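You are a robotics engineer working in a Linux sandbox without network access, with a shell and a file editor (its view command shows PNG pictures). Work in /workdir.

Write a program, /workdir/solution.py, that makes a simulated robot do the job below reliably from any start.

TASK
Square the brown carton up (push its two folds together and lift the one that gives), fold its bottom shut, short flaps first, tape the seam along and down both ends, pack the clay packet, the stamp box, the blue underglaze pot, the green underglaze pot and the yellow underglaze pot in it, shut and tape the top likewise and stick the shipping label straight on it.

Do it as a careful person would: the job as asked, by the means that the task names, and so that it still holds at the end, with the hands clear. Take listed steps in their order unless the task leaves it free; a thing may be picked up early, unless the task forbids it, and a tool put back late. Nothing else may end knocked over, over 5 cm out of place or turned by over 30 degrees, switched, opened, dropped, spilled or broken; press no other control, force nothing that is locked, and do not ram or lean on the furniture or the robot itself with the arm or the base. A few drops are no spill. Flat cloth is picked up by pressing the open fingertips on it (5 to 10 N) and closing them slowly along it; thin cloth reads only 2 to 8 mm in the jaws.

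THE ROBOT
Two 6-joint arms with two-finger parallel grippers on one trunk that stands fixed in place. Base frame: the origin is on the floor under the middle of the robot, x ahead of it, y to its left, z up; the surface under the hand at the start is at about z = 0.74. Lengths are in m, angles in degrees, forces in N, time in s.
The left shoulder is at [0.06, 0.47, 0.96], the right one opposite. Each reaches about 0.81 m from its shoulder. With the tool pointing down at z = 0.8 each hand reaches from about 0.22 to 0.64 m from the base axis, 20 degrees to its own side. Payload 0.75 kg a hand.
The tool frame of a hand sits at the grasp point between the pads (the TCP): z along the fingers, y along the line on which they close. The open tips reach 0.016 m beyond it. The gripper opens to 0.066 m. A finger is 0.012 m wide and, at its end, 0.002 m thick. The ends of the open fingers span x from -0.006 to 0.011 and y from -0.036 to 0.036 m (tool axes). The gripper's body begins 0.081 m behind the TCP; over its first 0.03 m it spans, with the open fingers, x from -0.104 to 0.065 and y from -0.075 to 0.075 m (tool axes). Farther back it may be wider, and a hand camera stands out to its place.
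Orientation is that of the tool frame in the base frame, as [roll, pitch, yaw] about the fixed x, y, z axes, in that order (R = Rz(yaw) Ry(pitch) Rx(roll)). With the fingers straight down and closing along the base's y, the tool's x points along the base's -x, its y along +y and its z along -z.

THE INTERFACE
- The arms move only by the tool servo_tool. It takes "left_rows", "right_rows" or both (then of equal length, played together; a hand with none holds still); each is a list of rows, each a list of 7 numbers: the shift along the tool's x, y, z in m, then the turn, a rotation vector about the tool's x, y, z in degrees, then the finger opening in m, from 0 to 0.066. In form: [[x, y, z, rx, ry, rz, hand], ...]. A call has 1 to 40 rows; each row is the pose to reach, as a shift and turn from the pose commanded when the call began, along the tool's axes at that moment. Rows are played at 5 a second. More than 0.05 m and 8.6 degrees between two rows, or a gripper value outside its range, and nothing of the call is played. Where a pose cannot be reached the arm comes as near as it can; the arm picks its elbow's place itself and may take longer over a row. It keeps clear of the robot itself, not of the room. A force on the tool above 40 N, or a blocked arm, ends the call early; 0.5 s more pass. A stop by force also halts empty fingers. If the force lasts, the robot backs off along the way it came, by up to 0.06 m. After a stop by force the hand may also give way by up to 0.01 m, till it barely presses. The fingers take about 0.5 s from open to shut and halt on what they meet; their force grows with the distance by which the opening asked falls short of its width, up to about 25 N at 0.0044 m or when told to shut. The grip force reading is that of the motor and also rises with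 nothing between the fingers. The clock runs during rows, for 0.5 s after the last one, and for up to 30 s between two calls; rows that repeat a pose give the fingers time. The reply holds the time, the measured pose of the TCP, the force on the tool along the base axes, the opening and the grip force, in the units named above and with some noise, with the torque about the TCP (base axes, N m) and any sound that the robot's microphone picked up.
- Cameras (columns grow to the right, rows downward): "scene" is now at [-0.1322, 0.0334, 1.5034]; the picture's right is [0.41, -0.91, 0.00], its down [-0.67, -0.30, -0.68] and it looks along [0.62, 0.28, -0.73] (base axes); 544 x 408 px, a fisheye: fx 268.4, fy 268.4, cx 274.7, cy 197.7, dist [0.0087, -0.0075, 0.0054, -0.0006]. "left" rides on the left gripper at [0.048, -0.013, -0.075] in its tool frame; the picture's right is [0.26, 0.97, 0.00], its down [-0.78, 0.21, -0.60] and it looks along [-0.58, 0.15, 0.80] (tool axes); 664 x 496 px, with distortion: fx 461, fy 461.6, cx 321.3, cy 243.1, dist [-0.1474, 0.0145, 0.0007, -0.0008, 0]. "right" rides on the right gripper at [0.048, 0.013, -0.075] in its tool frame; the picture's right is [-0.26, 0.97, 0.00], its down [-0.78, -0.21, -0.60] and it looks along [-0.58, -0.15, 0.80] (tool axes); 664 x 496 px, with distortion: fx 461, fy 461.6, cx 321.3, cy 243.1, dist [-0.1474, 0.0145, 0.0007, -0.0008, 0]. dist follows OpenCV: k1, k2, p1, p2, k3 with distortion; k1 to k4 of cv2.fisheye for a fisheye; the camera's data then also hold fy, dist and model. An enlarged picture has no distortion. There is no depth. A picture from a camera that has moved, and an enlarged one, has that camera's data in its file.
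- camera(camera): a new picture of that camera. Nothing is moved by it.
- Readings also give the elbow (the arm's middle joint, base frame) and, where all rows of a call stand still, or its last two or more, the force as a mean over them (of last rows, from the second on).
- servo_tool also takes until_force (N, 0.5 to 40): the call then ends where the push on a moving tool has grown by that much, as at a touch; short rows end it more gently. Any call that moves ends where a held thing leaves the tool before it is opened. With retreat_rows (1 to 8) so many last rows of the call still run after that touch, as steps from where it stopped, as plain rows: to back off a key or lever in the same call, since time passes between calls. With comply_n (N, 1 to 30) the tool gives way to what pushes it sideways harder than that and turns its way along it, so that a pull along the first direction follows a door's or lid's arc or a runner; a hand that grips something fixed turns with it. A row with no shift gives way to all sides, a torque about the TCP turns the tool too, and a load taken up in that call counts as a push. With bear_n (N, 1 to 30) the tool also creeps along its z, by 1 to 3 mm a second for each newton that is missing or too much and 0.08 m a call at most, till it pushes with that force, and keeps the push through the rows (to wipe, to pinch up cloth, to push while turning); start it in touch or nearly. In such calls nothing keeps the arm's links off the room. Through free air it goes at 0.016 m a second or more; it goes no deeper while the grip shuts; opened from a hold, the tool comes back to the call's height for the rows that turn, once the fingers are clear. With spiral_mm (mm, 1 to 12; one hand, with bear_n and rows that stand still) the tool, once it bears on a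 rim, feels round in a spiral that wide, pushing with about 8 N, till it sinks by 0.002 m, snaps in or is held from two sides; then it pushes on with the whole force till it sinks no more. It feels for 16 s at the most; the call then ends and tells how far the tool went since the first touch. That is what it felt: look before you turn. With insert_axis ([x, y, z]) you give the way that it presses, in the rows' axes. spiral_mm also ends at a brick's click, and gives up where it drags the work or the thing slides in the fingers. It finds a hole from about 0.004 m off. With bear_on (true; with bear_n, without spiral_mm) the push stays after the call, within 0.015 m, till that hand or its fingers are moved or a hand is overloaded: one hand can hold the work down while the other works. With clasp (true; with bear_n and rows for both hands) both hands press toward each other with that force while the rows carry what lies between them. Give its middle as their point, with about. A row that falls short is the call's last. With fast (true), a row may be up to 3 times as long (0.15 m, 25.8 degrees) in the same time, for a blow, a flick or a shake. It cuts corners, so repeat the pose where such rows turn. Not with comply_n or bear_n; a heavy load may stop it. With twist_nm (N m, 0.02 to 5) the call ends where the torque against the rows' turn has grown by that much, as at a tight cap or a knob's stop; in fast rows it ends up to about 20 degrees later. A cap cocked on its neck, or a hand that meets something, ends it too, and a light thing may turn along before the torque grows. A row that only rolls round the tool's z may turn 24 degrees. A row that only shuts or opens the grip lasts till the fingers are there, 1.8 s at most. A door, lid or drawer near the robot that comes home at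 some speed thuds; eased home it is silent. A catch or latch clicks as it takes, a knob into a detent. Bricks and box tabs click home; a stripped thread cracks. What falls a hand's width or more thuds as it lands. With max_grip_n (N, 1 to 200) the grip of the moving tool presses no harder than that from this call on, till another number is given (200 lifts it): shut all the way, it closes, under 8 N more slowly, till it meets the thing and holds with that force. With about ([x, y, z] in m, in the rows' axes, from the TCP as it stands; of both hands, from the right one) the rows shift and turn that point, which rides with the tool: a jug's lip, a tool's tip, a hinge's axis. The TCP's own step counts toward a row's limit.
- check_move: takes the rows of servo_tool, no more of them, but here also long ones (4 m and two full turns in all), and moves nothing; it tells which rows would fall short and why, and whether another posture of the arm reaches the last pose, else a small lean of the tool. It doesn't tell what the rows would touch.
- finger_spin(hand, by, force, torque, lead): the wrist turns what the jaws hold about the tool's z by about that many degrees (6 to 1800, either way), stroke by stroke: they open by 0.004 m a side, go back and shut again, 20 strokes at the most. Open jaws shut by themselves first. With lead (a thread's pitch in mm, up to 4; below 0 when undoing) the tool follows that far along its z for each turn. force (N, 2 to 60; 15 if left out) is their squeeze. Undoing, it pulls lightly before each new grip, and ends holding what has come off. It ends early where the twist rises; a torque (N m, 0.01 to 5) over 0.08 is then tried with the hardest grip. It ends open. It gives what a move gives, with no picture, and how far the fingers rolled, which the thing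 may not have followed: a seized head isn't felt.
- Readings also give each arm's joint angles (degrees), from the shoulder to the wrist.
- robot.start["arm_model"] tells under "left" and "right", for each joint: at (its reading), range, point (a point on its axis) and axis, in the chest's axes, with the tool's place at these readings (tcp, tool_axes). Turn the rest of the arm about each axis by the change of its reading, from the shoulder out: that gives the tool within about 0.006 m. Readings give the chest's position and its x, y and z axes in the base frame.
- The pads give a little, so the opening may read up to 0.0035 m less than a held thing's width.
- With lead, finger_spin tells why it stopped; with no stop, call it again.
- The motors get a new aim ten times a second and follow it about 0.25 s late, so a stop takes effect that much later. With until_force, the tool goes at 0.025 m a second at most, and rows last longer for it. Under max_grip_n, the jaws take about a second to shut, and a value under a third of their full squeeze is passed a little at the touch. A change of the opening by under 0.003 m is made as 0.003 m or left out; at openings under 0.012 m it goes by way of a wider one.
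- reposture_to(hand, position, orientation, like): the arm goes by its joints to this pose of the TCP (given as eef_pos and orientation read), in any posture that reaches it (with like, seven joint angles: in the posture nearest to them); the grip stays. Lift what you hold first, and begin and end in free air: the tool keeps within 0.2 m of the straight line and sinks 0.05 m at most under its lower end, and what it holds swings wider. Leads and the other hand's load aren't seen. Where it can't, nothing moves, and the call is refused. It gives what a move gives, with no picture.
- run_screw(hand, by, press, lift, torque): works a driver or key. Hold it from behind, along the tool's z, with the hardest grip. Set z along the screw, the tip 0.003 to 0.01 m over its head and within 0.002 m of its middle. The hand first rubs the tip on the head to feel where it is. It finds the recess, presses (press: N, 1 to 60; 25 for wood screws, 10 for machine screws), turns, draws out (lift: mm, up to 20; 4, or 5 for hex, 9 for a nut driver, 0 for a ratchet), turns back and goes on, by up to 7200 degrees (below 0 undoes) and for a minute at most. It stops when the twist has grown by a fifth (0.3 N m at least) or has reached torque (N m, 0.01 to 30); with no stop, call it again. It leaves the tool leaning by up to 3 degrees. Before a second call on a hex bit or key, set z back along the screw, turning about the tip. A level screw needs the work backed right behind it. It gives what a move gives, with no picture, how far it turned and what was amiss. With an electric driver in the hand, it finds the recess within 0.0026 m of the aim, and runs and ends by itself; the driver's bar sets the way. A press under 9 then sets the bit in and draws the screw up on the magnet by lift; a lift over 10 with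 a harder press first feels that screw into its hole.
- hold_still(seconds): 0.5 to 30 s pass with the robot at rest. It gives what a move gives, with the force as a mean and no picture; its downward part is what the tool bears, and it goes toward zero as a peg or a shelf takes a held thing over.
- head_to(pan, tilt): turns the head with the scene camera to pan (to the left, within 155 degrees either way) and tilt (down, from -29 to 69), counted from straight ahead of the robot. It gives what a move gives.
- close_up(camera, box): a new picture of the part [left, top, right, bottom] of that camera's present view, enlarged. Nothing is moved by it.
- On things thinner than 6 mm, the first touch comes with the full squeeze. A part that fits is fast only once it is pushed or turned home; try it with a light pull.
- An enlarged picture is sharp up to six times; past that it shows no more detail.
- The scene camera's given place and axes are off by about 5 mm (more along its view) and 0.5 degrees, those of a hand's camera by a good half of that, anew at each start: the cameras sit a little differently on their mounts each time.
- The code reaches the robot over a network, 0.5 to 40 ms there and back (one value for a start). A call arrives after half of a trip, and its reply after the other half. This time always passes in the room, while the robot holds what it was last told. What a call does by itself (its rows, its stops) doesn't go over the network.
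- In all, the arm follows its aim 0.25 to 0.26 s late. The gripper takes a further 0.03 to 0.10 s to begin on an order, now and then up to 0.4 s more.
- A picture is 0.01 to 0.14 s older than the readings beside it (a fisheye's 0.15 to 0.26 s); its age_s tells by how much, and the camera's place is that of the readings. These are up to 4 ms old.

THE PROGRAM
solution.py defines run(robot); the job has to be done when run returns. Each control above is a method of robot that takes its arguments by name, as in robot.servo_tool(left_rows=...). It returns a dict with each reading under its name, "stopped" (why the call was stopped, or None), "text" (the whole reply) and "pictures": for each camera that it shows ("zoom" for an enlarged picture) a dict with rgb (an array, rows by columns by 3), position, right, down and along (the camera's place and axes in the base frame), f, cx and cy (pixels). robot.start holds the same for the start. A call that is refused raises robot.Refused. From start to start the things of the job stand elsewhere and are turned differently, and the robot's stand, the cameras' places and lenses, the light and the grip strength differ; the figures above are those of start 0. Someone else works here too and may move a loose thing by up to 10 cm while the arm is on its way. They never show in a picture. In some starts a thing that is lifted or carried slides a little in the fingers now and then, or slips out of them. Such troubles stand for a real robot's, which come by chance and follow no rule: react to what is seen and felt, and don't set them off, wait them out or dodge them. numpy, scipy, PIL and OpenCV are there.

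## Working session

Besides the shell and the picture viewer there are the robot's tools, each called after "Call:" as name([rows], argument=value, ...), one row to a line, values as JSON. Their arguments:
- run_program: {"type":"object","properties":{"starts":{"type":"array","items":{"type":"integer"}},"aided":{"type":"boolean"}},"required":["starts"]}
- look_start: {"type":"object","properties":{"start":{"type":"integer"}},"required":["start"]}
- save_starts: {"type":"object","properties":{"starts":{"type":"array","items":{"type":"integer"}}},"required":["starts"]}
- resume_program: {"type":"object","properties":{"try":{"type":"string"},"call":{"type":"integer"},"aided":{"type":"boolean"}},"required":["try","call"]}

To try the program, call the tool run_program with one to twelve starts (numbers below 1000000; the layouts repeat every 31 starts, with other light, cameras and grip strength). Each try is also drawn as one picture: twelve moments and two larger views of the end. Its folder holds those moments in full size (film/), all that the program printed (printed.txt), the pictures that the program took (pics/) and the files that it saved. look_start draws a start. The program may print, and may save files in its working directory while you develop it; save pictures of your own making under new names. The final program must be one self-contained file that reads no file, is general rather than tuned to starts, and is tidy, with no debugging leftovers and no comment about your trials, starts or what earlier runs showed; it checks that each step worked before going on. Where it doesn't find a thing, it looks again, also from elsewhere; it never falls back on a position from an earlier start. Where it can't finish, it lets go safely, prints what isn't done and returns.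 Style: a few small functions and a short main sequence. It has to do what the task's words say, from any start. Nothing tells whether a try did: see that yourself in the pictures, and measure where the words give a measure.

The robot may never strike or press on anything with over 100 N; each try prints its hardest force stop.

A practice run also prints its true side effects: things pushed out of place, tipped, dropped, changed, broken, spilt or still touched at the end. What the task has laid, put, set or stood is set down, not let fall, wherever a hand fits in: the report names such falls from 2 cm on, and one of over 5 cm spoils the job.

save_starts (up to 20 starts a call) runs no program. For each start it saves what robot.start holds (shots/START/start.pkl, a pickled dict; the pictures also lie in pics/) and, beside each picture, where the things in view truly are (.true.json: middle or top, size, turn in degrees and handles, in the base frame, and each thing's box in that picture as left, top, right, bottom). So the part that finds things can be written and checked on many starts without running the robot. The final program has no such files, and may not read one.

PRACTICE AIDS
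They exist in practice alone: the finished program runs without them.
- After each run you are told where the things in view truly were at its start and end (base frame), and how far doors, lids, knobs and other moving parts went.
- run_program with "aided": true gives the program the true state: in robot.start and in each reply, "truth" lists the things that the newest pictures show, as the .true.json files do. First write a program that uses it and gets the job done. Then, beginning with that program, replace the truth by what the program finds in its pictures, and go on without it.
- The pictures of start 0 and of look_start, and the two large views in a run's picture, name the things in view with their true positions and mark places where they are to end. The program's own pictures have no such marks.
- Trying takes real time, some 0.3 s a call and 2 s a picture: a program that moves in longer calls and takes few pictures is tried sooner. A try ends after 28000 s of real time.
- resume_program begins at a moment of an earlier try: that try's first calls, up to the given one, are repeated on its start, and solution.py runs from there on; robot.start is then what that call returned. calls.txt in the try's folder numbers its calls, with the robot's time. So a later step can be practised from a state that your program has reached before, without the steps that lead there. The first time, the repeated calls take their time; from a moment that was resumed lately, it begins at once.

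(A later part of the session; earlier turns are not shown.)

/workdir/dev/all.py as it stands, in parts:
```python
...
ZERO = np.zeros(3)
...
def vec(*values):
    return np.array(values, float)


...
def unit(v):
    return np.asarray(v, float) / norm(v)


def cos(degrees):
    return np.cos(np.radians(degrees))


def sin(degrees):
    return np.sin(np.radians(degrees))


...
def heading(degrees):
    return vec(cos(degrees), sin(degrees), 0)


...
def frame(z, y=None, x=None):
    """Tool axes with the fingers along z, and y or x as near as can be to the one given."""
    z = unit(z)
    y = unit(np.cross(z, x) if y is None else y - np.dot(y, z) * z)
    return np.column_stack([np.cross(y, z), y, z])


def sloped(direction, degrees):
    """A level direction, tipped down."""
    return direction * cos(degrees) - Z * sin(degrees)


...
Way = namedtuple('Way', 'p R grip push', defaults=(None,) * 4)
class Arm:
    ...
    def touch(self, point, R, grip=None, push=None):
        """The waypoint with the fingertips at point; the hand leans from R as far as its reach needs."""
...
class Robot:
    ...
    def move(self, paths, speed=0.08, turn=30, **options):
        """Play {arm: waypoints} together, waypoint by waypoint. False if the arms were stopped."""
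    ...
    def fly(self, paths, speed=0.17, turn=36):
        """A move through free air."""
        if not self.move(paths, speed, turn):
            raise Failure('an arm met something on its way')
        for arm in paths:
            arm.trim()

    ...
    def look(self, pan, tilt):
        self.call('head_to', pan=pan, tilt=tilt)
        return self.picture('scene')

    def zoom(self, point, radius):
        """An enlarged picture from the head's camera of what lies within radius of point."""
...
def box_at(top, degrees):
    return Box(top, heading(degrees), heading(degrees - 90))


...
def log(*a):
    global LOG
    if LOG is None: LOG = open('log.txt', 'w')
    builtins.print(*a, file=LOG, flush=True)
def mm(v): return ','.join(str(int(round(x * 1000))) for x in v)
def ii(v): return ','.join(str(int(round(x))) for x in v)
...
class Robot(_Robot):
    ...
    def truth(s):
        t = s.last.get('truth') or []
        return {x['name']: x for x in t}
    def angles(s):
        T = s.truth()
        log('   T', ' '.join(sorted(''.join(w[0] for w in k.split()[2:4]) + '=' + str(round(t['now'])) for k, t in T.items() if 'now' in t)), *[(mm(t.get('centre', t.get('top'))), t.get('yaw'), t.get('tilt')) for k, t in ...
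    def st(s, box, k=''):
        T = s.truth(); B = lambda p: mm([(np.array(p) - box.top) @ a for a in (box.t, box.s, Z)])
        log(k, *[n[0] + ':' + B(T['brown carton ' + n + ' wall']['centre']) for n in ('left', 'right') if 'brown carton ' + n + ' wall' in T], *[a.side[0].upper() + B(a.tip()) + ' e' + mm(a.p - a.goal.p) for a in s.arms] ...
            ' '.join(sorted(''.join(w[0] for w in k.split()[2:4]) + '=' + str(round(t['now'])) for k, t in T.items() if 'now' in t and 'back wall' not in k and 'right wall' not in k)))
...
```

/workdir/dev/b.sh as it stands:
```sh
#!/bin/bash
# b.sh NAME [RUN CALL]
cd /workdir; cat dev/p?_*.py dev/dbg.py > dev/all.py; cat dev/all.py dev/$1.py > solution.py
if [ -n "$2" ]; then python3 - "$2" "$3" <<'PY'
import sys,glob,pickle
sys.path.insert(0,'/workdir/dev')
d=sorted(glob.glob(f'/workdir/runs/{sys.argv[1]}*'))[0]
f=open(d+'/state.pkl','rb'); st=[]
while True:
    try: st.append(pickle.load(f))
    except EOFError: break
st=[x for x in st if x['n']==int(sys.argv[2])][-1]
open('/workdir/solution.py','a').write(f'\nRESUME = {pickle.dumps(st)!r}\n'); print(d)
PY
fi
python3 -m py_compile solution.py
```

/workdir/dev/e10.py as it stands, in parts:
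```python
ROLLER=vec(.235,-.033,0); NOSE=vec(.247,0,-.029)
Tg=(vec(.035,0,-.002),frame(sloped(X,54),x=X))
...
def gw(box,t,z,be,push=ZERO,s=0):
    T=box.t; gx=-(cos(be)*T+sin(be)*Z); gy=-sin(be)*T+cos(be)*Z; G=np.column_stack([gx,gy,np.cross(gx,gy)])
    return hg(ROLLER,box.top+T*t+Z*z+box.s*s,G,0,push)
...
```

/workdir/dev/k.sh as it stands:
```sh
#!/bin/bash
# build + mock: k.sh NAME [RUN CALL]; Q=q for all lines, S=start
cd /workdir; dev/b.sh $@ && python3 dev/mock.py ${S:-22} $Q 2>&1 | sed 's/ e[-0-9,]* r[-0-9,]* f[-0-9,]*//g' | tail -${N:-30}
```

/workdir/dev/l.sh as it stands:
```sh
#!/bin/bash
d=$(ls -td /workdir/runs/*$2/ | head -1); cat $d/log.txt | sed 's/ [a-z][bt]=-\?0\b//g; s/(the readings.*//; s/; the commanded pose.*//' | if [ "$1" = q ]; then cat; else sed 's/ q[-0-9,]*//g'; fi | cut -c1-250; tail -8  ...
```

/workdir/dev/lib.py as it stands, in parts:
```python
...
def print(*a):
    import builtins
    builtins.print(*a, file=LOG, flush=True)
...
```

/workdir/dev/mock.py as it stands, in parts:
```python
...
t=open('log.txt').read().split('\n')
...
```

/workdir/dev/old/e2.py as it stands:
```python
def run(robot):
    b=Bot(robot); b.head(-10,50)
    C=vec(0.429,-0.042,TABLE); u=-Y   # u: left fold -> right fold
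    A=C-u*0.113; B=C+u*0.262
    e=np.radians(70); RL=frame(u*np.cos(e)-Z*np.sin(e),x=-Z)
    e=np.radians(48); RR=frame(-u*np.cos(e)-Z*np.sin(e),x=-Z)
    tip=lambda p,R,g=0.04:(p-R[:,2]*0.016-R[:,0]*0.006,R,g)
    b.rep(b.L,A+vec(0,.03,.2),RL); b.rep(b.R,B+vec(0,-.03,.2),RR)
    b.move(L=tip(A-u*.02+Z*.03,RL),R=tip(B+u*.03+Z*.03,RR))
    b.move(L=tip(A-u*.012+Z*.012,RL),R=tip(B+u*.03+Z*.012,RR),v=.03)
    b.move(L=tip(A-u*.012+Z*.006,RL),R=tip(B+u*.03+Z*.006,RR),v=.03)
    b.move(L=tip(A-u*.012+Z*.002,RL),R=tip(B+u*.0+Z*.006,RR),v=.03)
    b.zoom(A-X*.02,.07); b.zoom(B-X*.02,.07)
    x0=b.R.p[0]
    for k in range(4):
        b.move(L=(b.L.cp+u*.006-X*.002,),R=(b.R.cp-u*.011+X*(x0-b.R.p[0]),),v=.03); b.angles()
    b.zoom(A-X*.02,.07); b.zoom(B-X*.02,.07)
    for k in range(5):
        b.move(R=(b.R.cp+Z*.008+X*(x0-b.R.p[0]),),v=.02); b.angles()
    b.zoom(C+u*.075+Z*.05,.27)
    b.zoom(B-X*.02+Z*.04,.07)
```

```bash
cd /workdir; cat runs/043*/log.txt | cut -c1-220 | tail -32; cat runs/044*/log.txt | cut -c1-200; cat dev/e7.py dev/e8.py dev/e2.py
```

```text
yaw -16 -4,22,124,0,34,-168
79 R p394,-489,985 e-3,2,-2 r1,0,0 f5,0,1 w50 q-4,-3,108,0,75,-168 |
80 R p397,-492,808 e0,-1,1 r0,0,0 f1,0,2 w50 q-4,16,123,0,42,-168 |
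81 R p396,-492,767 e-1,-1,0 r0,0,0 f0,0,2 w50 q-4,22,124,0,34,-168 |
82 R p395,-490,766 e-1,0,-1 r0,0,0 f-1,0,2 w25 q-4,22,124,0,34,-167 |
83 R p448,-505,884 e-3,1,-2 r0,0,0 f-4,1,-3 w22 q-5,14,106,0,60,-169 |
84 R p449,-505,885 e-2,1,-1 r0,0,0 f-5,1,-3 w22 q-5,14,106,0,60,-169 |
   G red tape gun {'centre': [0.508, -0.504, 0.851], 'yaw': -15.0, 'tilt': 36, 'foot_top_z': [0.735, 0.967], 'handles': [[0.431, -0.502, 0.906]]}
85 R p503,-521,929 e-1,1,0 r0,-1,0 f-5,0,-2 w22 q-8,33,68,2,96,-171 |
   G red tape gun {'centre': [0.55, -0.515, 0.877], 'yaw': -13.0, 'tilt': 54, 'foot_top_z': [0.734, 1.021], 'handles': [[0.491, -0.519, 0.952]]}
86 R p470,-327,1078 e0,3,-3 r0,0,0 f7,1,-2 w22 q14,4,84,11,77,-37 |
87 R p609,-241,1120 e-2,-1,0 r-1,0,0 f-8,-1,-7 w22 q11,23,62,43,60,-45 |
   G red tape gun {'centre': [0.614, -0.251, 1.061], 'yaw': 116.0, 'tilt': 94, 'foot_top_z': [0.898, 1.225], 'handles': [[0.608, -0.255, 1.156]]}
89 R p598,-227,1063 e1,1,2 r0,0,0 f0,0,-1 w22 q11,24,73,54,56,-51 |
   G red tape gun {'centre': [0.595, -0.23, 1.003], 'yaw': 126.0, 'tilt': 95, 'foot_top_z': [0.835, 1.17], 'handles': [[0.602, -0.246, 1.096]]}
90 R p579,-212,1054 e1,1,-7 r0,2,-1 f10,0,-5 w22 q14,22,78,54,53,-49 |
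   G red tape gun {'centre': [0.575, -0.215, 0.994], 'yaw': 128.0, 'tilt': 94, 'foot_top_z': [0.827, 1.161], 'handles': [[0.584, -0.23, 1.088]]}
 l:110,0,-58 L79,19,5 e8,5,-1 R-222,17,116 e1,1,-7 bb=85 bt=-2 fb=90 lb=94 lt=0 lw=89 rb=94
   ! 93 heard: rip
93 R p486,-142,1136 e16,-17,-9 r-3,-1,-1 f10,-1,0 w23 q35,4,86,13,38,-26 |
 l:111,-1,-58 L80,18,5 e7,5,-1 R-110,12,197 e16,-17,-9 bb=85 bt=-2 fb=90 lb=94 lt=0 lw=89 rb=94
   G red tape gun {'centre': [0.507, -0.166, 1.084], 'yaw': -25.0, 'tilt': 93, 'foot_top_z': [0.919, 1.249], 'handles': [[0.474, -0.146, 1.171]]}
95 R p456,-118,1141 e25,-24,-5 r-3,-3,-1 f10,-2,1 w26 q41,2,88,2,36,-14 |
 l:114,-2,-58 L81,16,5 e5,4,-1 R-72,12,202 e25,-24,-5 bb=86 bt=-3 fb=90 lb=94 lt=0 lw=92 rb=94
   G red tape gun {'centre': [0.481, -0.147, 1.094], 'yaw': -39.0, 'tilt': 88, 'foot_top_z': [0.927, 1.26], 'handles': [[0.441, -0.117, 1.174]]}
over l:109,1,-60 L79,21,3 e8,5,-1 R-124,18,227 e-5,8,-4 bb=85 fb=90 ft=4 lb=94 lt=0 lw=89 rb=94
    handle -126,-7,273 foot 0.953 w 0.0219 f 8,3,-2
top l:109,1,-60 L79,21,3 e8,5,-1 R-31,16,204 e-6,6,-3 bb=89 fb=90 ft=4 lb=94 lt=0 lw=88 rb=94
    handle -24,-8,250 foot 0.928 w 0.0217 f 6,4,1
mid l:109,1,-60 L79,21,3 e8,5,-1 R9,14,206 e-7,5,-2 bb=88 bt=-2 fb=90 lb=94 lt=0 lw=88 rb=94
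    handle 18,-10,251 foot 0.929 w 0.0217 f -2,-4,-5
left off l:115,2,-60 r:-109,6,-60 L0,201,49 e0,1,-1 R10,15,209 e-7,6,1 bb=84 bt=-1 fb=85 lb=94 lw=87 rb=94
    handle 18,-9,253 foot 0.932 w 0.0217 f -1,-3,-2
   ! 101 heard: rip, rip, rip
end l:115,2,-60 r:-108,7,-60 L-1,200,49 e1,0,-1 R177,15,197 e-4,3,7 bb=86 bt=0 fb=87 lb=94 lw=87 rb=94
    handle 203,-10,230 foot 0.927 w 0.0217 f 0,-6,0
L l:114,-1,-60 r:-109,3,-60 L-17,-6,0 e-6,-3,-3 R184,13,185 e-10,6,-4 bb=87 fb=90 ft=3 lb=94 lw=87 rb=94
    handle 211,1,221 foot 0.918 w 0.0217 f 0,-4,-5
wall l:114,-1,-60 r:-110,3,-60 L-18,-6,0 e-6,-3,-3 R246,19,88 e6,1,-10 bb=87 fb=90 ft=3 lb=94 lw=87 rb=94
    handle 282,7,113 foot 0.85 w 0.0219 f -2,11,-4
   ! 107 heard: snap
52 l:114,-1,-60 r:-110,3,-60 L-18,-6,0 e-6,-3,-3 R215,18,113 e4,1,-8 bb=87 fb=90 ft=3 lb=94 lw=88 rb=94
    handle 245,6,145 foot 0.853 w 0.0217 f -2,10,-3
62 l:114,-1,-60 r:-110,3,-60 L-18,-6,0 e-6,-3,-3 R188,17,133 e0,2,0 bb=87 fb=90 ft=3 lb=94 lw=88 rb=94
    handle 212,4,170 foot 0.862 w 0.0217 f -3,9,-1
72 l:114,-1,-60 r:-110,3,-60 L-18,-6,0 e-6,-3,-3 R174,12,148 e-17,10,6 bb=87 fb=90 ft=3 lb=94 lw=88 rb=94
    handle 192,-4,189 foot 0.871 w 0.0217 f -5,10,1
def main(b):
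    L,R=b.arms; b.quiet=True
    b.fly({R:Way(R.goal.p+Z*.05,push=ZERO)}); b.look(-12,48)
    c=vec(.444,-.171,TABLE); f0=-3; f1=45
    def hand(P,az,be,e,grip,r=.05,off=ZERO):
        f=heading(az); H=P-sloped(f,be)*.187+sloped(f,be-90)*.155; z=sloped(f,e)
        return Way(H-z*r+off,frame(z,x=np.cross(f,Z)),grip)
    P0=c+heading(f0)*.131
    w=hand(P0,f0,0,25,.066,.11,-Z*.035)
    b.swing({R:w._replace(p=w.p+Z*.1),L:Way(vec(.3,.4,1.05),DOWN)}); b.fly({R:w,L:Way()}); b.fly({R:hand(P0,f0,0,25,.066,.05,-Z*.018),L:Way()},.06)
    b.move({R:[hand(P0,f0,0,25,.02),hand(P0,f0,0,25,0),Way(),Way()]},.03)
    end=vec(.395,-.05,TABLE); P1=end-heading(f1)*.079
    b.move({R:[hand(P0,f0,15,40,0),hand((P0+P1)/2,(f0+f1)/2,24,52,0),hand(P1,f1+2,26,52,0),hand(P1,f1,27,52,0)]}); b.angles()
    b.move({R:[hand(P1,f1,be,e,0,.05,-Z*dz) for be,e,dz in((35,54,.007),(45,58,.009),(60,62,.009),(75,63,.006),(90,64,0))]})
    b.move({R:[Way(grip=.04),Way()]}); b.fly({R:hand(P1,f1,90,64,.04,.14)}); b.fly({R:Way(R.goal.p-Y*.15)}); b.zoom(end+Z*.13,.25); b.angles()
    b.quiet=False
    def see():
        b.picture('scene'); T=b.truth().get('brown carton inside'); box=box_at(level(T['top'],.927),T['yaw']+180) if T else box_at(level(end,.927),135); b.mem['box']=tuple(box); return box
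    fold_short_flaps(b,see()); b.angles(); box=see(); fold_long_flaps(b,box); hold_long_flaps(b,box); b.angles(); b.zoom(box.top,.2)

def see(b):
    b.picture('scene'); T=b.truth().get('brown carton inside'); box=box_at(level(T['top'],.927),T['yaw']+180) if T else box_at(vec(.4,-.07,.927),135); b.mem['box']=tuple(box); b.st(box); return box
def main(b):
    b.look(-12,48); b.quiet=True
    spread_long_flaps(b,see(b),55); fold_short_flaps(b,see(b)); box=see(b); fold_long_flaps(b,box); hold_long_flaps(b,box); b.angles(); b.zoom(box.top,.2)
def main(b):
    L,R=b.arms; b.look(-12,48); u=-Y; b.quiet=True
    C0=vec(.429,-.042,TABLE); A=C0-u*.113; C=C0+u*.263
    FL=lambda e:frame(sloped(u,e),x=-X); RR=frame(sloped(-u,52),x=-Z)
    tl=lambda p,e=65,push=ZERO:at_tip(p,FL(e),0,push)
    tr=lambda p,push=ZERO:at_tip(p-RR@X*.008,RR,.04,push)
    b.swing({L:tl(A-u*.02+Z*.12),R:tr(C+u*.02+Z*.12)})
    b.fly({L:tl(A-u*.018+Z*.025),R:tr(C+u*.025+Z*.025)},.1)
    b.move({L:tl(A-u*.018+Z*.003,push=-Z*4),R:tr(C+u*.025+Z*.005,-Z*3)},.04)
    zl,zr=L.p[2],R.p[2]
    b.move({L:Way(level(tl(A).p,zl),push=-Z*4+u*9),R:Way(level(tr(C).p,zr),push=-Z*3-u*9)},.04)
    A=level(L.tip(),zl-.0145); pr=level(R.p,zr); A[0]=pr[0]=.429; b.quiet=False
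    b.move({L:tl(A,push=-Z*5+u*20),R:Way(pr,push=-u*20-Z*2)},.04)
    arc=lambda th:(u*(cos(th)-1)+Z*(sin(th)-.035))*.147
    ls,rs=[],[]
    for th,F,e,s in ((12,18,65,0),(25,11,62,.015),(45,7,58,.04),(62,5,53,.075),(75,4,49,.105),(86,3,46,.125)):
        d=unit(u*.37+arc(th)); ls.append(tl(A+u*s,e,-Z*2+d*(F+2)));rs.append(Way(pr+arc(th)+u*s,push=-d*F))
    b.move({L:ls,R:rs},.05); b.angles()
    A=level(A+u*s,TABLE); pr=pr+u*s
    b.move({R:Way(pr+arc(88),push=-Z*9-u*3)}); b.angles()
    roof=lambda th,along:A+u*(along+.147*cos(th))+Z*(.147*sin(th)+.007)
    b.move({L:[tl(A-u*.03+Z*.02,46),tl(A-u*.04+Z*.19,55),tl(roof(88,.07)+Z*.03,60)]},.12); b.angles()
    b.move({L:tl(roof(88,.07),60,-Z*10-u*2)},.04); b.angles(); b.zoom(roof(88,.11),.2)
    b.move({R:[Way(R.goal.p+u*.01+Z*.02,push=ZERO),tr(roof(88,.19)+Z*.02)]}); b.angles()
    b.move({R:tr(roof(88,.19),-Z*11-u*2)},.04); b.angles()
    b.move({L:[tl(roof(88,.07)+Z*.03,60),tl(roof(88,-.15)+Z*.1,60)]},.12); b.angles()
    for top in (135,145,155,165):
        b.move({R:[tr(roof(th,.19),-Z*F-u*F*k) for th,F,k in ((100,10,.25),(112,8,.1),(125,6,0),(135,5,0),(top,4,0))]},.07); b.angles()
        b.zoom(roof(135,.11),.24)
        b.move({R:[tr(roof(th,.19),-Z*F) for th,F in ((135,3),(125,3),(112,3),(100,3),(88,3))]},.07); b.angles()
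        b.move({R:tr(roof(85,.19)+Z*.02)}); b.angles()
        th=[t['now'] for k,t in b.truth().items() if 'left wall' in k and 'now' in t][0]
        b.move({R:tr(roof(th,.19)+Z*.02)}); b.move({R:[tr(roof(th,.19),-Z*8),tr(roof(88,.19),-Z*10-u*2)]},.05); b.angles()
```

```bash
cd /workdir; cat > dev/x10.py <<'E'
def main(b):
    L,R=b.arms; b.look(-12,48); box=box_at(vec(.398,-.076,.931),139); b.mem['box']=tuple(box); t=box.t
    def rep(k=''):
        g=b.truth().get('red tape gun'); b.st(box,k)
        if g: h=np.array(g['handles'][0]); log('    handle',mm([(h-box.top)@a for a in(box.t,box.s,Z)]),'foot',g['foot_top_z'][0],'w',R.width,'f',ii(R.force))
    b.quiet=True; rep('start'); log(R.goal)
    b.move({R:[gw(box,-.122,-.05,112,t*7)]},.04); rep('press'); b.zoom(box.top-t*.11,.12)
    for z in(-.035,-.02,-.005):
        b.move({R:[gw(box,-.122,z,112,t*7+Z*2)]},.04); rep(z)
    b.move({R:[gw(box,-.122,.035,100,Z*2+t*2),gw(box,-.10,.04,90,t*2)]},.05); rep('over'); b.zoom(box.top-t*.11,.12)
    b.move({R:[gw(box,-.085,.014,80,t*2-Z*3),gw(box,-.04,.014,80,t*2-Z*3)]},.05); rep('top'); b.zoom(box.top-t*.05+Z*.03,.14)
    b.move({R:gw(box,0,.014,80,t*2-Z*3)},.05); rep('mid'); b.zoom(box.top-t*.05+Z*.03,.14)
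E
cat dev/gunlib.py dev/x10.py > dev/e10.py; dev/k.sh e10 043 92; ls runs | tail -3
```

```text
/workdir/runs/043_start22

042_start22
043_start22
044_start22
```

Call:
resume_program(try="043_start22", call=92, aided=true)

```text
start 22: the program ran to its end; ended at 187 s after 13 calls; force stops 0; side effects: carton front bottom is still touched; tape gun is still touched; picture: runs/045_start22/film.png
truly, at the start (base frame, m): brown carton middle [0.429, -0.042, 0.742], turned -90.0 degrees; clay packet middle [0.393, 0.279, 0.759], turned 7.0 degrees; brown carton inside top [0.38, -0.042, 0.818], turned -90.0 degrees; stamp box middle [0.492, 0.137, 0.756], turned -51.0 degrees; blue underglaze pot middle [0.34, 0.128, 0.763], turned -78.0 degrees; green underglaze pot middle [0.501, 0.263, 0.763], turned 10.0 degrees; yellow underglaze pot middle [0.318, 0.215, 0.763], turned 116.0 degrees; shipping label middle [0.613, 0.182, 0.815], turned -79.0 degrees; brown carton left bottom flap middle [0.339, -0.007, 0.748], turned to 0.0 degrees (shut 90.0, open 0.0); brown carton front bottom flap middle [0.335, -0.042, 0.742], turned to 0.0 degrees (shut 90.0, open 0.0); label feeder middle [0.639, 0.186, 0.777], turned -79.0 degrees; brown carton left wall middle [0.429, -0.007, 0.748], turned to 2.0 degrees (shut 90.0, open 0.0); brown carton back bottom flap middle [0.335, -0.192, 0.751], turned to 0.0 degrees (shut 90.0, open 0.0); brown carton left top flap middle [0.519, -0.007, 0.748], turned to 0.0 degrees (shut 90.0, open 0.0); brown carton back wall middle [0.429, -0.192, 0.751], turned to 178.0 degrees (shut 90.0, open 0.0); middle mould piece middle [0.5, 0.579, 0.779], turned -85.0 degrees
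truly, at the end (base frame, m): brown carton middle [0.351, -0.134, 0.873], turned -39.0 degrees; clay packet middle [0.393, 0.279, 0.759], turned 7.0 degrees; brown carton inside top [0.399, -0.074, 0.923], turned -39.0 degrees; stamp box middle [0.492, 0.137, 0.756], turned -51.0 degrees; blue underglaze pot middle [0.34, 0.128, 0.763], turned -78.0 degrees; yellow underglaze pot middle [0.318, 0.215, 0.763], turned 116.0 degrees; shipping label middle [0.613, 0.182, 0.815], turned -79.0 degrees; brown carton left bottom flap middle [0.343, -0.029, 0.921], turned to 94.2 degrees (shut 90.0, open 0.0); brown carton left wall middle [0.315, -0.005, 0.871], turned to 88.6 degrees (shut 90.0, open 0.0); red tape gun middle [0.404, -0.087, 1.089], turned -12.0 degrees; brown carton back bottom flap middle [0.426, -0.046, 0.929], turned to 89.6 degrees (shut 90.0, open 0.0); brown carton front bottom flap middle [0.375, -0.104, 0.928], turned to 90.5 degrees (shut 90.0, open 0.0); brown carton back wall middle [0.451, -0.018, 0.873], turned to 91.4 degrees (shut 90.0, open 0.0); brown carton right bottom flap middle [0.458, -0.121, 0.924], turned to 94.3 degrees (shut 90.0, open 0.0); brown carton left top flap middle [0.316, -0.006, 0.781], turned to 0.1 degrees (shut 90.0, open 0.0); brown carton back top flap middle [0.454, -0.017, 0.78], turned to -2.7 degrees (shut 90.0, open 0.0)
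truly, parts that move: brown carton left bottom flap turns from 90 (shut) to 0 (open) degrees: 0 at the start, 0 to 94.2 on the way, 94.2 at the end; brown carton front bottom flap turns from 90 (shut) to 0 (open) degrees: 0 at the start, 0 to 90.5 on the way, 90.5 at the end; brown carton left wall turns from 90 (shut) to 0 (open) degrees: 2 at the start, 2 to 88.6 on the way, 88.6 at the end; brown carton back bottom flap turns from 90 (shut) to 0 (open) degrees: 0 at the start, 0 to 89.6 on the way, 89.6 at the end; brown carton left top flap turns from 90 (shut) to 0 (open) degrees: 0 at the start, 0 to 0.1 on the way, 0.1 at the end; brown carton back wall turns from 90 (shut) to 0 (open) degrees: 178 at the start, 91.4 to 178 on the way, 91.4 at the end; brown carton right bottom flap turns from 90 (shut) to 0 (open) degrees: 94.3 at the start, 94.3 to 94.3 on the way, 94.3 at the end; brown carton front top flap turns from 90 (shut) to 0 (open) degrees: 3.8 at the start, 3.8 to 4 on the way, 4 at the end
```

```bash
cd /workdir; dev/l.sh; python3 dev/m.py - 4 400 zoom; cat dev/m.py | head -30
```

```text
start l:109,1,-60 L79,21,3 e8,5,-1 R-222,29,114 e1,1,-7 bb=85 fb=90 ft=4 lb=94 lw=89 rb=94
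    handle -241,5,157 foot 0.827 w 0.0217 f 11,-1,-4
Way(p=array([ 0.5784, -0.2133,  1.0607]), R=array([[-0.5849, -0.7303,  0.3529],
       [-0.2827,  0.5914,  0.7552],
       [-0.7602,  0.342 , -0.5523]]), grip=0, push=array([-3.1086,  2.5173,  0.    ]))
   ! 95 heard: rip
press l:109,1,-60 L79,21,3 e8,5,-1 R-216,19,107 e-3,8,-7 bb=85 fb=90 ft=4 lb=94 lw=89 rb=94
    handle -234,-5,149 foot 0.819 w 0.023 f 12,-1,-3
-0.035 l:110,0,-60 L80,20,3 e7,5,-1 R-215,20,124 e-4,10,-5 bb=85 bt=-2 fb=90 lb=94 lw=89 rb=94
    handle -231,-4,166 foot 0.836 w 0.0236 f 5,-3,-8
   ! 98 heard: rip
-0.02 l:110,0,-60 L80,20,3 e7,5,-1 R-215,20,139 e-3,10,-6 bb=85 bt=-2 fb=90 lb=94 lw=89 rb=94
    handle -231,-4,181 foot 0.851 w 0.0236 f 4,-1,-9
-0.005 l:110,0,-60 L80,20,3 e7,5,-1 R-215,20,153 e-3,10,-6 bb=85 bt=-2 fb=90 lb=94 lw=89 rb=94
    handle -231,-3,196 foot 0.866 w 0.0236 f 4,-3,-7
over l:110,0,-60 L80,20,3 e7,5,-1 R-125,18,226 e-4,8,-5 bb=85 bt=-3 fb=90 lb=94 lw=89 rb=94
    handle -127,-6,270 foot 0.95 w 0.0219 f 7,3,-2
   ! 102 heard: snap, rip, rip
top l:109,-1,-60 L79,20,3 e7,5,-1 R-31,16,206 e-5,6,-1 bb=90 bt=-3 fb=90 lb=94 lw=89 rb=94
    handle -24,-8,249 foot 0.928 w 0.0217 f 3,3,0
   ! 104 heard: rip
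mid l:109,-1,-60 L79,20,3 e7,5,-1 R9,14,206 e-7,5,-1 bb=90 bt=-3 fb=90 lb=94 lw=89 rb=94
    handle 17,-11,249 foot 0.927 w 0.0217 f -3,-5,-5
/workdir/runs/045_start22 4
#!/usr/bin/env python3
# montage: m.py RUN [cols] [size] [filter...]  -> tmp/m.png
import sys,glob,cv2,numpy as np,os
run=sys.argv[1]
cv2.imwrite('/workdir/tmp/m.png',np.zeros((8,8,3),np.uint8))
d=sorted(glob.glob(f'/workdir/runs/{run}*'),key=os.path.getmtime)[-1] if run!='-' else sorted(glob.glob('/workdir/runs/*'),key=os.path.getmtime)[-1]
cols=int(sys.argv[2]) if len(sys.argv)>2 else 3
S=int(sys.argv[3]) if len(sys.argv)>3 else 500
fs=[f for f in sorted(glob.glob(d+'/pics/*.png')) if not os.path.basename(f).startswith('000')]
fl=sys.argv[4:]
def ok(f):
    b=os.path.basename(f); n=int(b.split('_')[0])
    if not fl: return 'scene' not in b
    nums=[x for x in fl if x[0].isdigit()]; cams=[x for x in fl if not x[0].isdigit()]
    a=not nums or any((int(x.split('-')[0])<=n<=int(x.split('-')[-1])) for x in nums)
    return a and (any(c in b for c in cams) if cams else True)
ims=[]
for f in fs:
    if not ok(f): continue
    i=cv2.imread(f); k=S/max(i.shape[:2]); i=cv2.resize(i,None,fx=k,fy=k,interpolation=cv2.INTER_AREA if k<1 else cv2.INTER_CUBIC)
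    cv2.putText(i,os.path.basename(f)[:-4],(4,16),0,0.55,(0,255,255),2); ims.append(i)
H=max(i.shape[0] for i in ims)
ims=[np.pad(i,((0,H-i.shape[0]),(0,S-i.shape[1]),(0,0))) for i in ims]
while len(ims)%cols: ims.append(ims[0]*0)
cv2.imwrite('/workdir/tmp/m.png',np.vstack([np.hstack(ims[r:r+cols]) for r in range(0,len(ims),cols)]))
print(d,len(ims))
```

View /workdir/tmp/m.png

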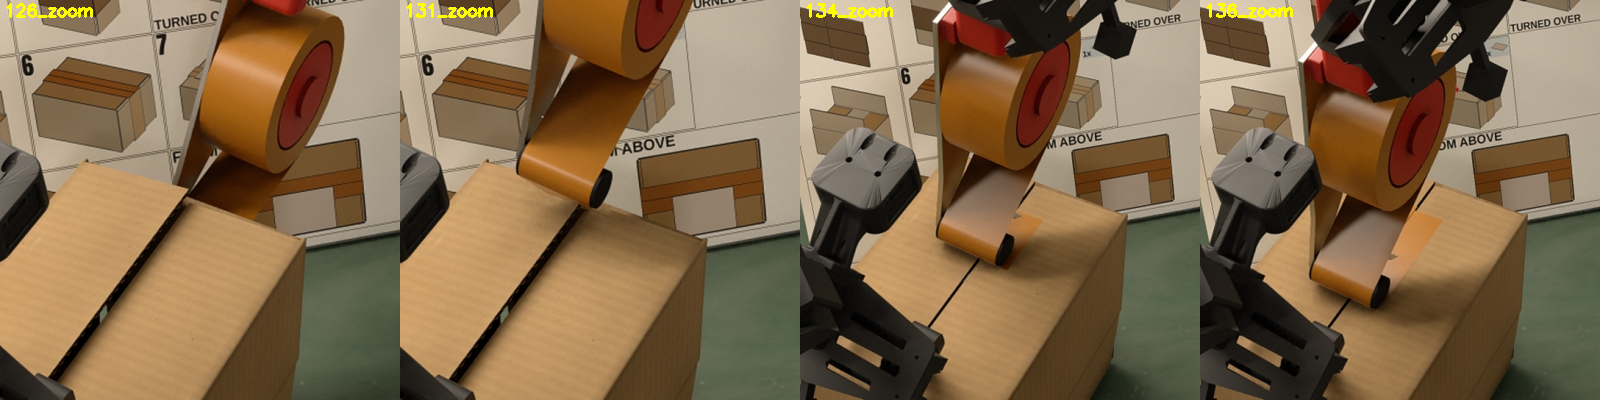

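```bash
cd /workdir; python3 dev/m.py 044 4 400 zoom; cat runs/045*/calls.txt | tail -14 | cut -c1-150
```

```text
/workdir/runs/044_start22 8
92 174.7 s camera
93 175.8 s head_to
94 175.8 s camera
95 176.8 s servo_tool
96 176.8 s close_up
97 177.7 s servo_tool
98 178.7 s servo_tool
99 179.6 s servo_tool
100 182.8 s servo_tool
101 182.8 s close_up
102 185.5 s servo_tool
103 185.6 s close_up
104 186.9 s servo_tool
105 186.9 s close_up
```

View /workdir/tmp/m.png

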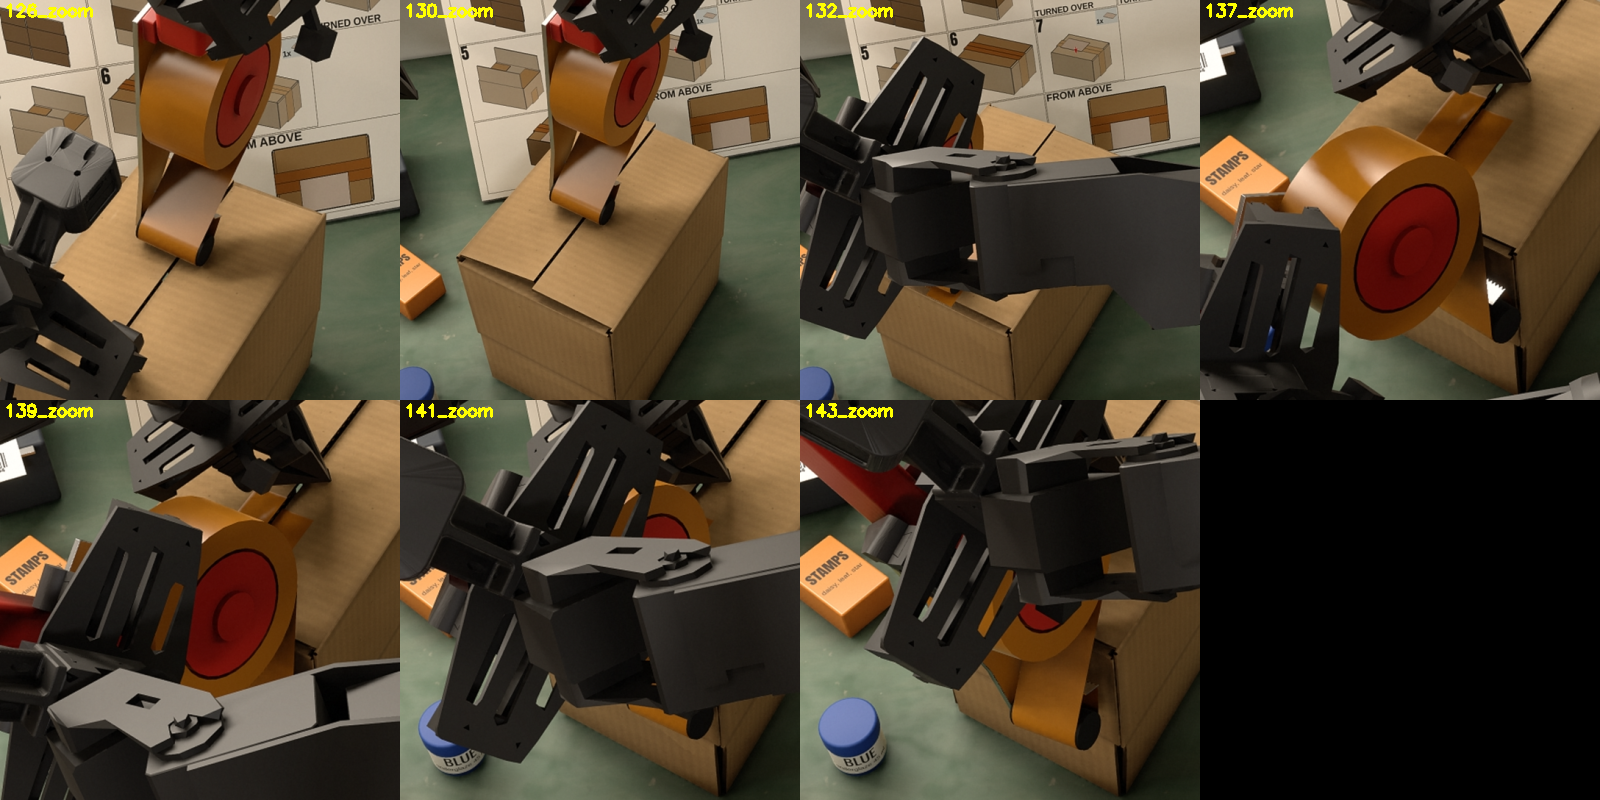

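```bash
cd /workdir; ls runs/044*/film runs/044*/; python3 -c "
import cv2,glob
for f in sorted(glob.glob('runs/044*/film/*'))[-3:]: print(f,cv2.imread(f).shape)
i=cv2.imread(glob.glob('runs/044*/film.png')[0]); print(i.shape)"
```

```text
runs/044_start22/:
calls.txt
film
film.png
log.txt
pics
printed.txt
solution.py
state.pkl

runs/044_start22/film:
00_146s.png
01_154s.png
02_154s.png
03_163s.png
04_173s.png
05_175s.png
06_175s.png
07_176s.png
08_188s.png
09_201s.png
10_201s.png
11_205s.png
runs/044_start22/film/09_201s.png (400, 640, 3)
runs/044_start22/film/10_201s.png (400, 640, 3)
runs/044_start22/film/11_205s.png (400, 640, 3)
(1000, 1280, 3)
```

View /workdir/runs/045_start22/film.png

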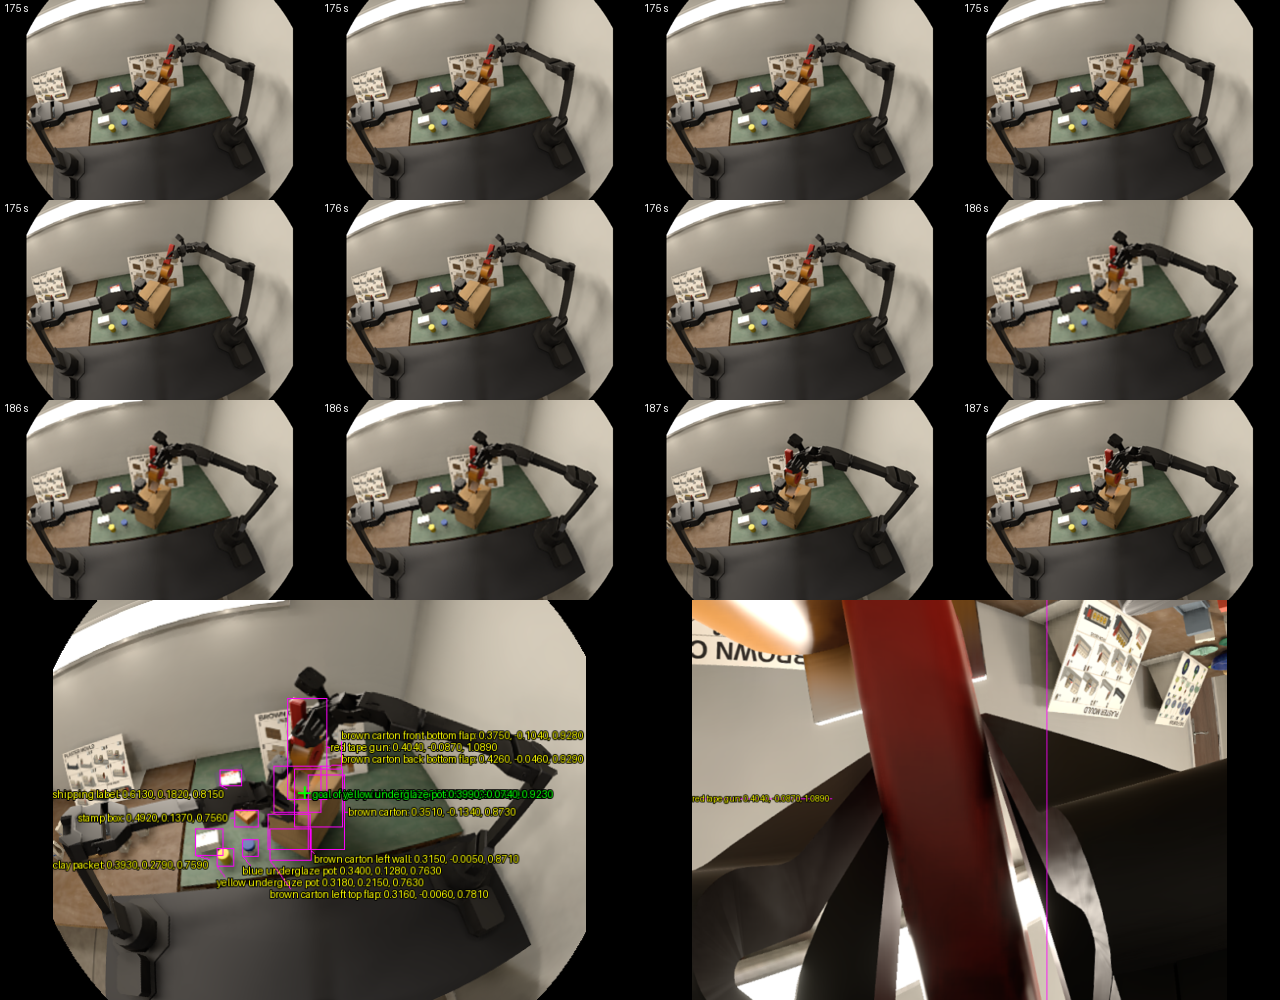

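```bash
cd /workdir; cat >> dev/gunlib.py <<'E'
def rep(b,box,k=''):
    R=b.right; g=b.truth().get('red tape gun'); T=b.truth()
    ang=' '.join(sorted(''.join(w[0] for w in n.split()[2:4])+'='+str(round(t['now'])) for n,t in T.items() if 'now' in t and 'back wall' not in n and 'right wall' not in n))
    B=lambda p:mm([(np.array(p)-box.top)@a for a in(box.t,box.s,Z)])
    if not g: return log(k,'no gun',ang)
    h=np.array(g['handles'][0]); d=unit(np.array(g['centre'])-h); G0=R.R@Tg[1].T; gz=unit(G0[:,2]-(G0[:,2]@d)*d); gx=cos(11)*d-sin(11)*np.cross(gz,d); gy=np.cross(gz,gx)
    log(k,'true',B(h+gx*ROLLER[0]+gy*ROLLER[1]),'be',round(np.degrees(np.arctan2(-gx[2],-gx@box.t))),'read',B(R.p+G0@(ROLLER-Tg[0])),'w',R.width,'f',ii([R.force@a for a in(box.t,box.s,Z)]),*[n[0]+':'+B(T['brown carton '+n+' wall']['centre']) for n in('left','right') if 'brown carton '+n+' wall' in T],ang)
E
cat > dev/x10.py <<'E'
def main(b):
    L,R=b.arms; b.look(-12,48); box=box_at(vec(.398,-.076,.931),139); b.mem['box']=tuple(box); t=box.t
    b.quiet=True; rep(b,box,'start')
    def go(tt,z,be,ft,fz,sp=.04): b.move({R:[gw(box,tt,z,be,t*ft+Z*fz,-.004)]},sp); rep(b,box,(tt,z,be))
    go(-.122,-.045,112,6,0); go(-.122,-.02,112,6,1); go(-.122,.005,110,6,1); go(-.120,.012,108,5,0); go(-.116,.018,104,4,-2); go(-.108,.02,100,3,-4)
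    go(-.09,.02,95,2,-5); b.zoom(box.top-t*.11,.12); go(-.04,.02,85,2,-5); b.zoom(box.top-t*.05+Z*.03,.14); go(0,.02,80,2,-5)
    RL=frame(sloped(heading(-80),50),x=-X)
    b.fly({L:[Way(L.goal.p+Z*.03+t*.02,push=ZERO),Way(L.goal.p+Z*.05+t*.06+box.s*.12),L.touch(box.top+box.s*.2+Z*.05,RL,0)]}); rep(b,box,'left off')
    go(.05,.02,65,2,-5); go(.09,.02,50,2,-5)
    b.fly({L:L.touch(box.top-t*.02+Z*.04,RL)}); b.move({L:L.touch(box.top-t*.02+Z*.003,RL,0,-Z*12)},.04); rep(b,box,'L')
    go(.11,.02,42,2,-5); go(.118,.016,38,0,-4); go(.124,.008,35,-2,-3); go(.126,-.005,35,-5,-2); go(.126,-.025,35,-5,-2); go(.126,-.045,35,-5,-2)
    for be in(42,50,58,66): go(.126,-.045,be,-4,0)
    go(.17,-.03,60,0,0); go(.17,.06,70,0,0); b.fly({R:Way(R.goal.p-box.s*.25+Z*.05),L:Way(L.goal.p+Z*.1+Y*.15,push=ZERO)}); b.zoom(box.top,.17); b.zoom(box.top+t*.11,.1); b.angles()
E
cat dev/gunlib.py dev/x10.py > dev/e10.py; dev/k.sh e10 043 92
```

```text
/workdir/runs/043_start22
```

Call:
resume_program(try="043_start22", call=92, aided=true)

```text
start 22: the program ran to its end; ended at 223 s after 33 calls; force stops 0; side effects: tape gun is still touched; picture: runs/046_start22/film.png
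truly, at the start (base frame, m): brown carton middle [0.429, -0.042, 0.742], turned -90.0 degrees; clay packet middle [0.393, 0.279, 0.759], turned 7.0 degrees; brown carton inside top [0.38, -0.042, 0.818], turned -90.0 degrees; stamp box middle [0.492, 0.137, 0.756], turned -51.0 degrees; blue underglaze pot middle [0.34, 0.128, 0.763], turned -78.0 degrees; green underglaze pot middle [0.501, 0.263, 0.763], turned 10.0 degrees; yellow underglaze pot middle [0.318, 0.215, 0.763], turned 116.0 degrees; shipping label middle [0.613, 0.182, 0.815], turned -79.0 degrees; brown carton left bottom flap middle [0.339, -0.007, 0.748], turned to 0.0 degrees (shut 90.0, open 0.0); brown carton front bottom flap middle [0.335, -0.042, 0.742], turned to 0.0 degrees (shut 90.0, open 0.0); label feeder middle [0.639, 0.186, 0.777], turned -79.0 degrees; brown carton left wall middle [0.429, -0.007, 0.748], turned to 2.0 degrees (shut 90.0, open 0.0); brown carton back bottom flap middle [0.335, -0.192, 0.751], turned to 0.0 degrees (shut 90.0, open 0.0); brown carton left top flap middle [0.519, -0.007, 0.748], turned to 0.0 degrees (shut 90.0, open 0.0); brown carton back wall middle [0.429, -0.192, 0.751], turned to 178.0 degrees (shut 90.0, open 0.0); middle mould piece middle [0.5, 0.579, 0.779], turned -85.0 degrees
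truly, at the end (base frame, m): brown carton middle [0.337, -0.083, 0.871], turned -44.0 degrees; clay packet middle [0.393, 0.279, 0.759], turned 7.0 degrees; brown carton inside top [0.39, -0.028, 0.921], turned -44.0 degrees; stamp box middle [0.492, 0.137, 0.756], turned -51.0 degrees; blue underglaze pot middle [0.34, 0.128, 0.763], turned -78.0 degrees; green underglaze pot middle [0.501, 0.263, 0.763], turned 10.0 degrees; yellow underglaze pot middle [0.318, 0.215, 0.763], turned 116.0 degrees; shipping label middle [0.613, 0.182, 0.815], turned -79.0 degrees; red tape gun middle [0.092, -0.156, 1.176], turned -23.0 degrees; brown carton back bottom flap middle [0.415, 0.001, 0.929], turned to 87.5 degrees (shut 90.0, open 0.0); brown carton left bottom flap middle [0.337, 0.024, 0.92], turned to 94.1 degrees (shut 90.0, open 0.0); brown carton front bottom flap middle [0.363, -0.056, 0.927], turned to 90.5 degrees (shut 90.0, open 0.0); brown carton back wall middle [0.442, 0.029, 0.871], turned to 89.2 degrees (shut 90.0, open 0.0); brown carton right bottom flap middle [0.442, -0.079, 0.92], turned to 94.3 degrees (shut 90.0, open 0.0); brown carton left wall middle [0.309, 0.05, 0.871], turned to 90.8 degrees (shut 90.0, open 0.0); brown carton right wall middle [0.47, -0.105, 0.871], turned to 90.8 degrees (shut 90.0, open 0.0)
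truly, parts that move: brown carton left bottom flap turns from 90 (shut) to 0 (open) degrees: 0 at the start, 0 to 94.2 on the way, 94.1 at the end; brown carton front bottom flap turns from 90 (shut) to 0 (open) degrees: 0 at the start, 0 to 90.6 on the way, 90.5 at the end; brown carton left wall turns from 90 (shut) to 0 (open) degrees: 2 at the start, 2 to 90.8 on the way, 90.8 at the end; brown carton back bottom flap turns from 90 (shut) to 0 (open) degrees: 0 at the start, 0 to 87.5 on the way, 87.5 at the end; brown carton left top flap turns from 90 (shut) to 0 (open) degrees: 0 at the start, 0 to 0.1 on the way, 0.1 at the end; brown carton back wall turns from 90 (shut) to 0 (open) degrees: 178 at the start, 89.2 to 178 on the way, 89.2 at the end; brown carton right bottom flap turns from 90 (shut) to 0 (open) degrees: 94.3 at the start, 94.3 to 94.5 on the way, 94.3 at the end; brown carton front top flap turns from 90 (shut) to 0 (open) degrees: 3.8 at the start, 3.8 to 4.4 on the way, 4.4 at the end
```

```bash
cd /workdir; dev/l.sh; python3 dev/m.py - 4 400 zoom
```

```text
start true -127,18,-51 be 111 read -122,10,-51 w 0.0217 f -9,6,-4 l:109,1,-60 bb=85 fb=90 ft=4 lb=94 lw=89 rb=94
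   ! 95 heard: rip
(-0.122, -0.045, 112) true -128,11,-55 be 110 read -112,-2,-48 w 0.0224 f -9,7,-3 l:109,1,-60 bb=85 fb=90 ft=4 lb=94 lw=89 rb=94
   ! 96 heard: rip
(-0.122, -0.02, 112) true -127,11,-30 be 109 read -108,-2,-20 w 0.0228 f -6,1,-8 l:110,0,-60 bb=85 fb=90 ft=4 lb=94 lw=89 rb=94
   ! 97 heard: rip
(-0.122, 0.005, 110) true -125,11,-2 be 108 read -107,-2,6 w 0.0228 f -6,2,-6 l:110,0,-60 bb=85 fb=90 ft=4 lb=94 lw=89 rb=94
(-0.12, 0.012, 108) true -123,13,5 be 106 read -106,-1,12 w 0.0228 f -4,0,-5 l:110,0,-60 bb=85 fb=90 ft=4 lb=94 lw=89 rb=94
(-0.116, 0.018, 104) true -117,14,11 be 102 read -102,-1,15 w 0.0226 f -7,6,-1 l:110,0,-60 bb=85 fb=90 ft=4 lb=94 lw=89 rb=94
(-0.108, 0.02, 100) true -119,11,10 be 97 read -103,-5,13 w 0.0226 f -6,6,0 l:110,0,-60 bb=85 fb=90 ft=4 lb=94 lw=89 rb=94
(-0.09, 0.02, 95) true -120,10,9 be 90 read -103,-8,10 w 0.0226 f -7,6,0 l:110,0,-60 bb=85 fb=90 ft=4 lb=94 lw=89 rb=94
   ! 103 heard: rip, rip
(-0.04, 0.02, 85) true -44,6,16 be 86 read -48,-5,16 w 0.0219 f -1,3,0 l:114,-3,-60 bb=87 bt=-3 fb=91 lb=94 lw=91 rb=94
   ! 105 heard: snap, rip, rip
(0, 0.02, 80) true 27,1,15 be 85 read 13,-7,16 w 0.0217 f -1,-1,-3 l:114,-3,-60 bb=87 bt=-3 fb=91 lb=94 lw=91 rb=94
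left off true 28,3,14 be 85 read 15,-5,15 w 0.0217 f 0,0,0 l:121,0,-60 bb=87 bt=-1 fb=90 lb=94 lw=91 rb=94
   ! 107 heard: rip, rip
(0.05, 0.02, 65) true 75,4,14 be 70 read 60,-1,21 w 0.0217 f -3,-5,1 l:121,0,-60 bb=87 bt=-1 fb=90 lb=94 lw=91 rb=94
   ! 108 heard: rip
(0.09, 0.02, 50) true 100,6,13 be 52 read 96,-1,23 w 0.0217 f -4,-3,2 l:121,0,-60 bb=87 bt=-1 fb=90 lb=94 lw=91 rb=94
   ! 109 heard: rip
L true 104,-8,13 be 52 read 101,-2,21 w 0.0219 f -3,-2,2 l:120,1,-60 r:-103,-13,-60 bb=87 fb=90 lb=94 lw=91 rb=94
(0.11, 0.02, 42) true 118,-5,12 be 44 read 117,0,20 w 0.0219 f -5,-4,1 l:120,1,-60 r:-103,-13,-60 bb=87 fb=90 lb=94 lw=91 rb=94
(0.118, 0.016, 38) true 138,-7,-13 be 43 read 131,-8,1 w 0.0217 f -5,-5,-4 l:120,1,-60 r:-103,-14,-60 bb=87 fb=90 lb=94 lw=91 rb=94
(0.124, 0.008, 35) true 138,-4,-19 be 40 read 130,-7,-3 w 0.0219 f -4,-6,-6 l:120,1,-60 r:-103,-14,-60 bb=87 fb=90 lb=94 lw=91 rb=94
(0.126, -0.005, 35) true 138,-3,-31 be 40 read 126,-6,-10 w 0.0222 f 5,0,-2 l:120,1,-60 r:-103,-14,-60 bb=87 fb=90 lb=94 lw=91 rb=94
(0.126, -0.025, 35) true 137,-4,-50 be 40 read 125,-6,-29 w 0.0222 f 5,-1,-2 l:120,1,-60 r:-103,-14,-60 bb=87 fb=90 lb=94 lw=91 rb=94
(0.126, -0.045, 35) true 138,-5,-72 be 41 read 124,-5,-49 w 0.0222 f 4,0,-2 l:120,1,-60 r:-103,-14,-60 bb=87 fb=90 lb=94 lw=91 rb=94
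   ! 117 heard: snap
(0.126, -0.045, 42) true 139,-6,-74 be 48 read 117,-5,-49 w 0.0226 f 9,7,-4 l:120,1,-60 r:-103,-14,-60 bb=87 fb=90 lb=94 lw=91 rb=94
(0.126, -0.045, 50) true 145,-7,-67 be 56 read 119,-4,-45 w 0.0228 f 10,5,-3 l:120,1,-60 r:-103,-14,-60 bb=87 fb=90 lb=94 lw=91 rb=94
(0.126, -0.045, 58) true 151,-11,-60 be 64 read 122,-3,-42 w 0.0228 f 9,6,0 l:120,1,-60 r:-103,-14,-60 bb=87 fb=90 lb=94 lw=91 rb=94
(0.126, -0.045, 66) true 156,-10,-53 be 72 read 123,-1,-39 w 0.023 f 10,4,0 l:120,1,-60 r:-103,-14,-60 bb=87 fb=90 lb=94 lw=91 rb=94
(0.17, -0.03, 60) true 198,-10,-47 be 67 read 170,-4,-31 w 0.0226 f -5,-5,-5 l:120,1,-60 r:-103,-14,-60 bb=88 fb=90 lb=94 lw=91 rb=94
(0.17, 0.06, 70) true 196,-5,44 be 76 read 169,-4,53 w 0.0224 f 1,1,-7 l:120,1,-60 r:-103,-14,-60 bb=88 fb=90 lb=94 lw=91 rb=94
   T bb=88 bt=2 bw=89 fb=90 lb=94 lw=91 rb=94 rw=91 ('337,-83,871', -44.0, 90) ('390,-28,921', -44.0, None)
/workdir/runs/046_start22 4
```

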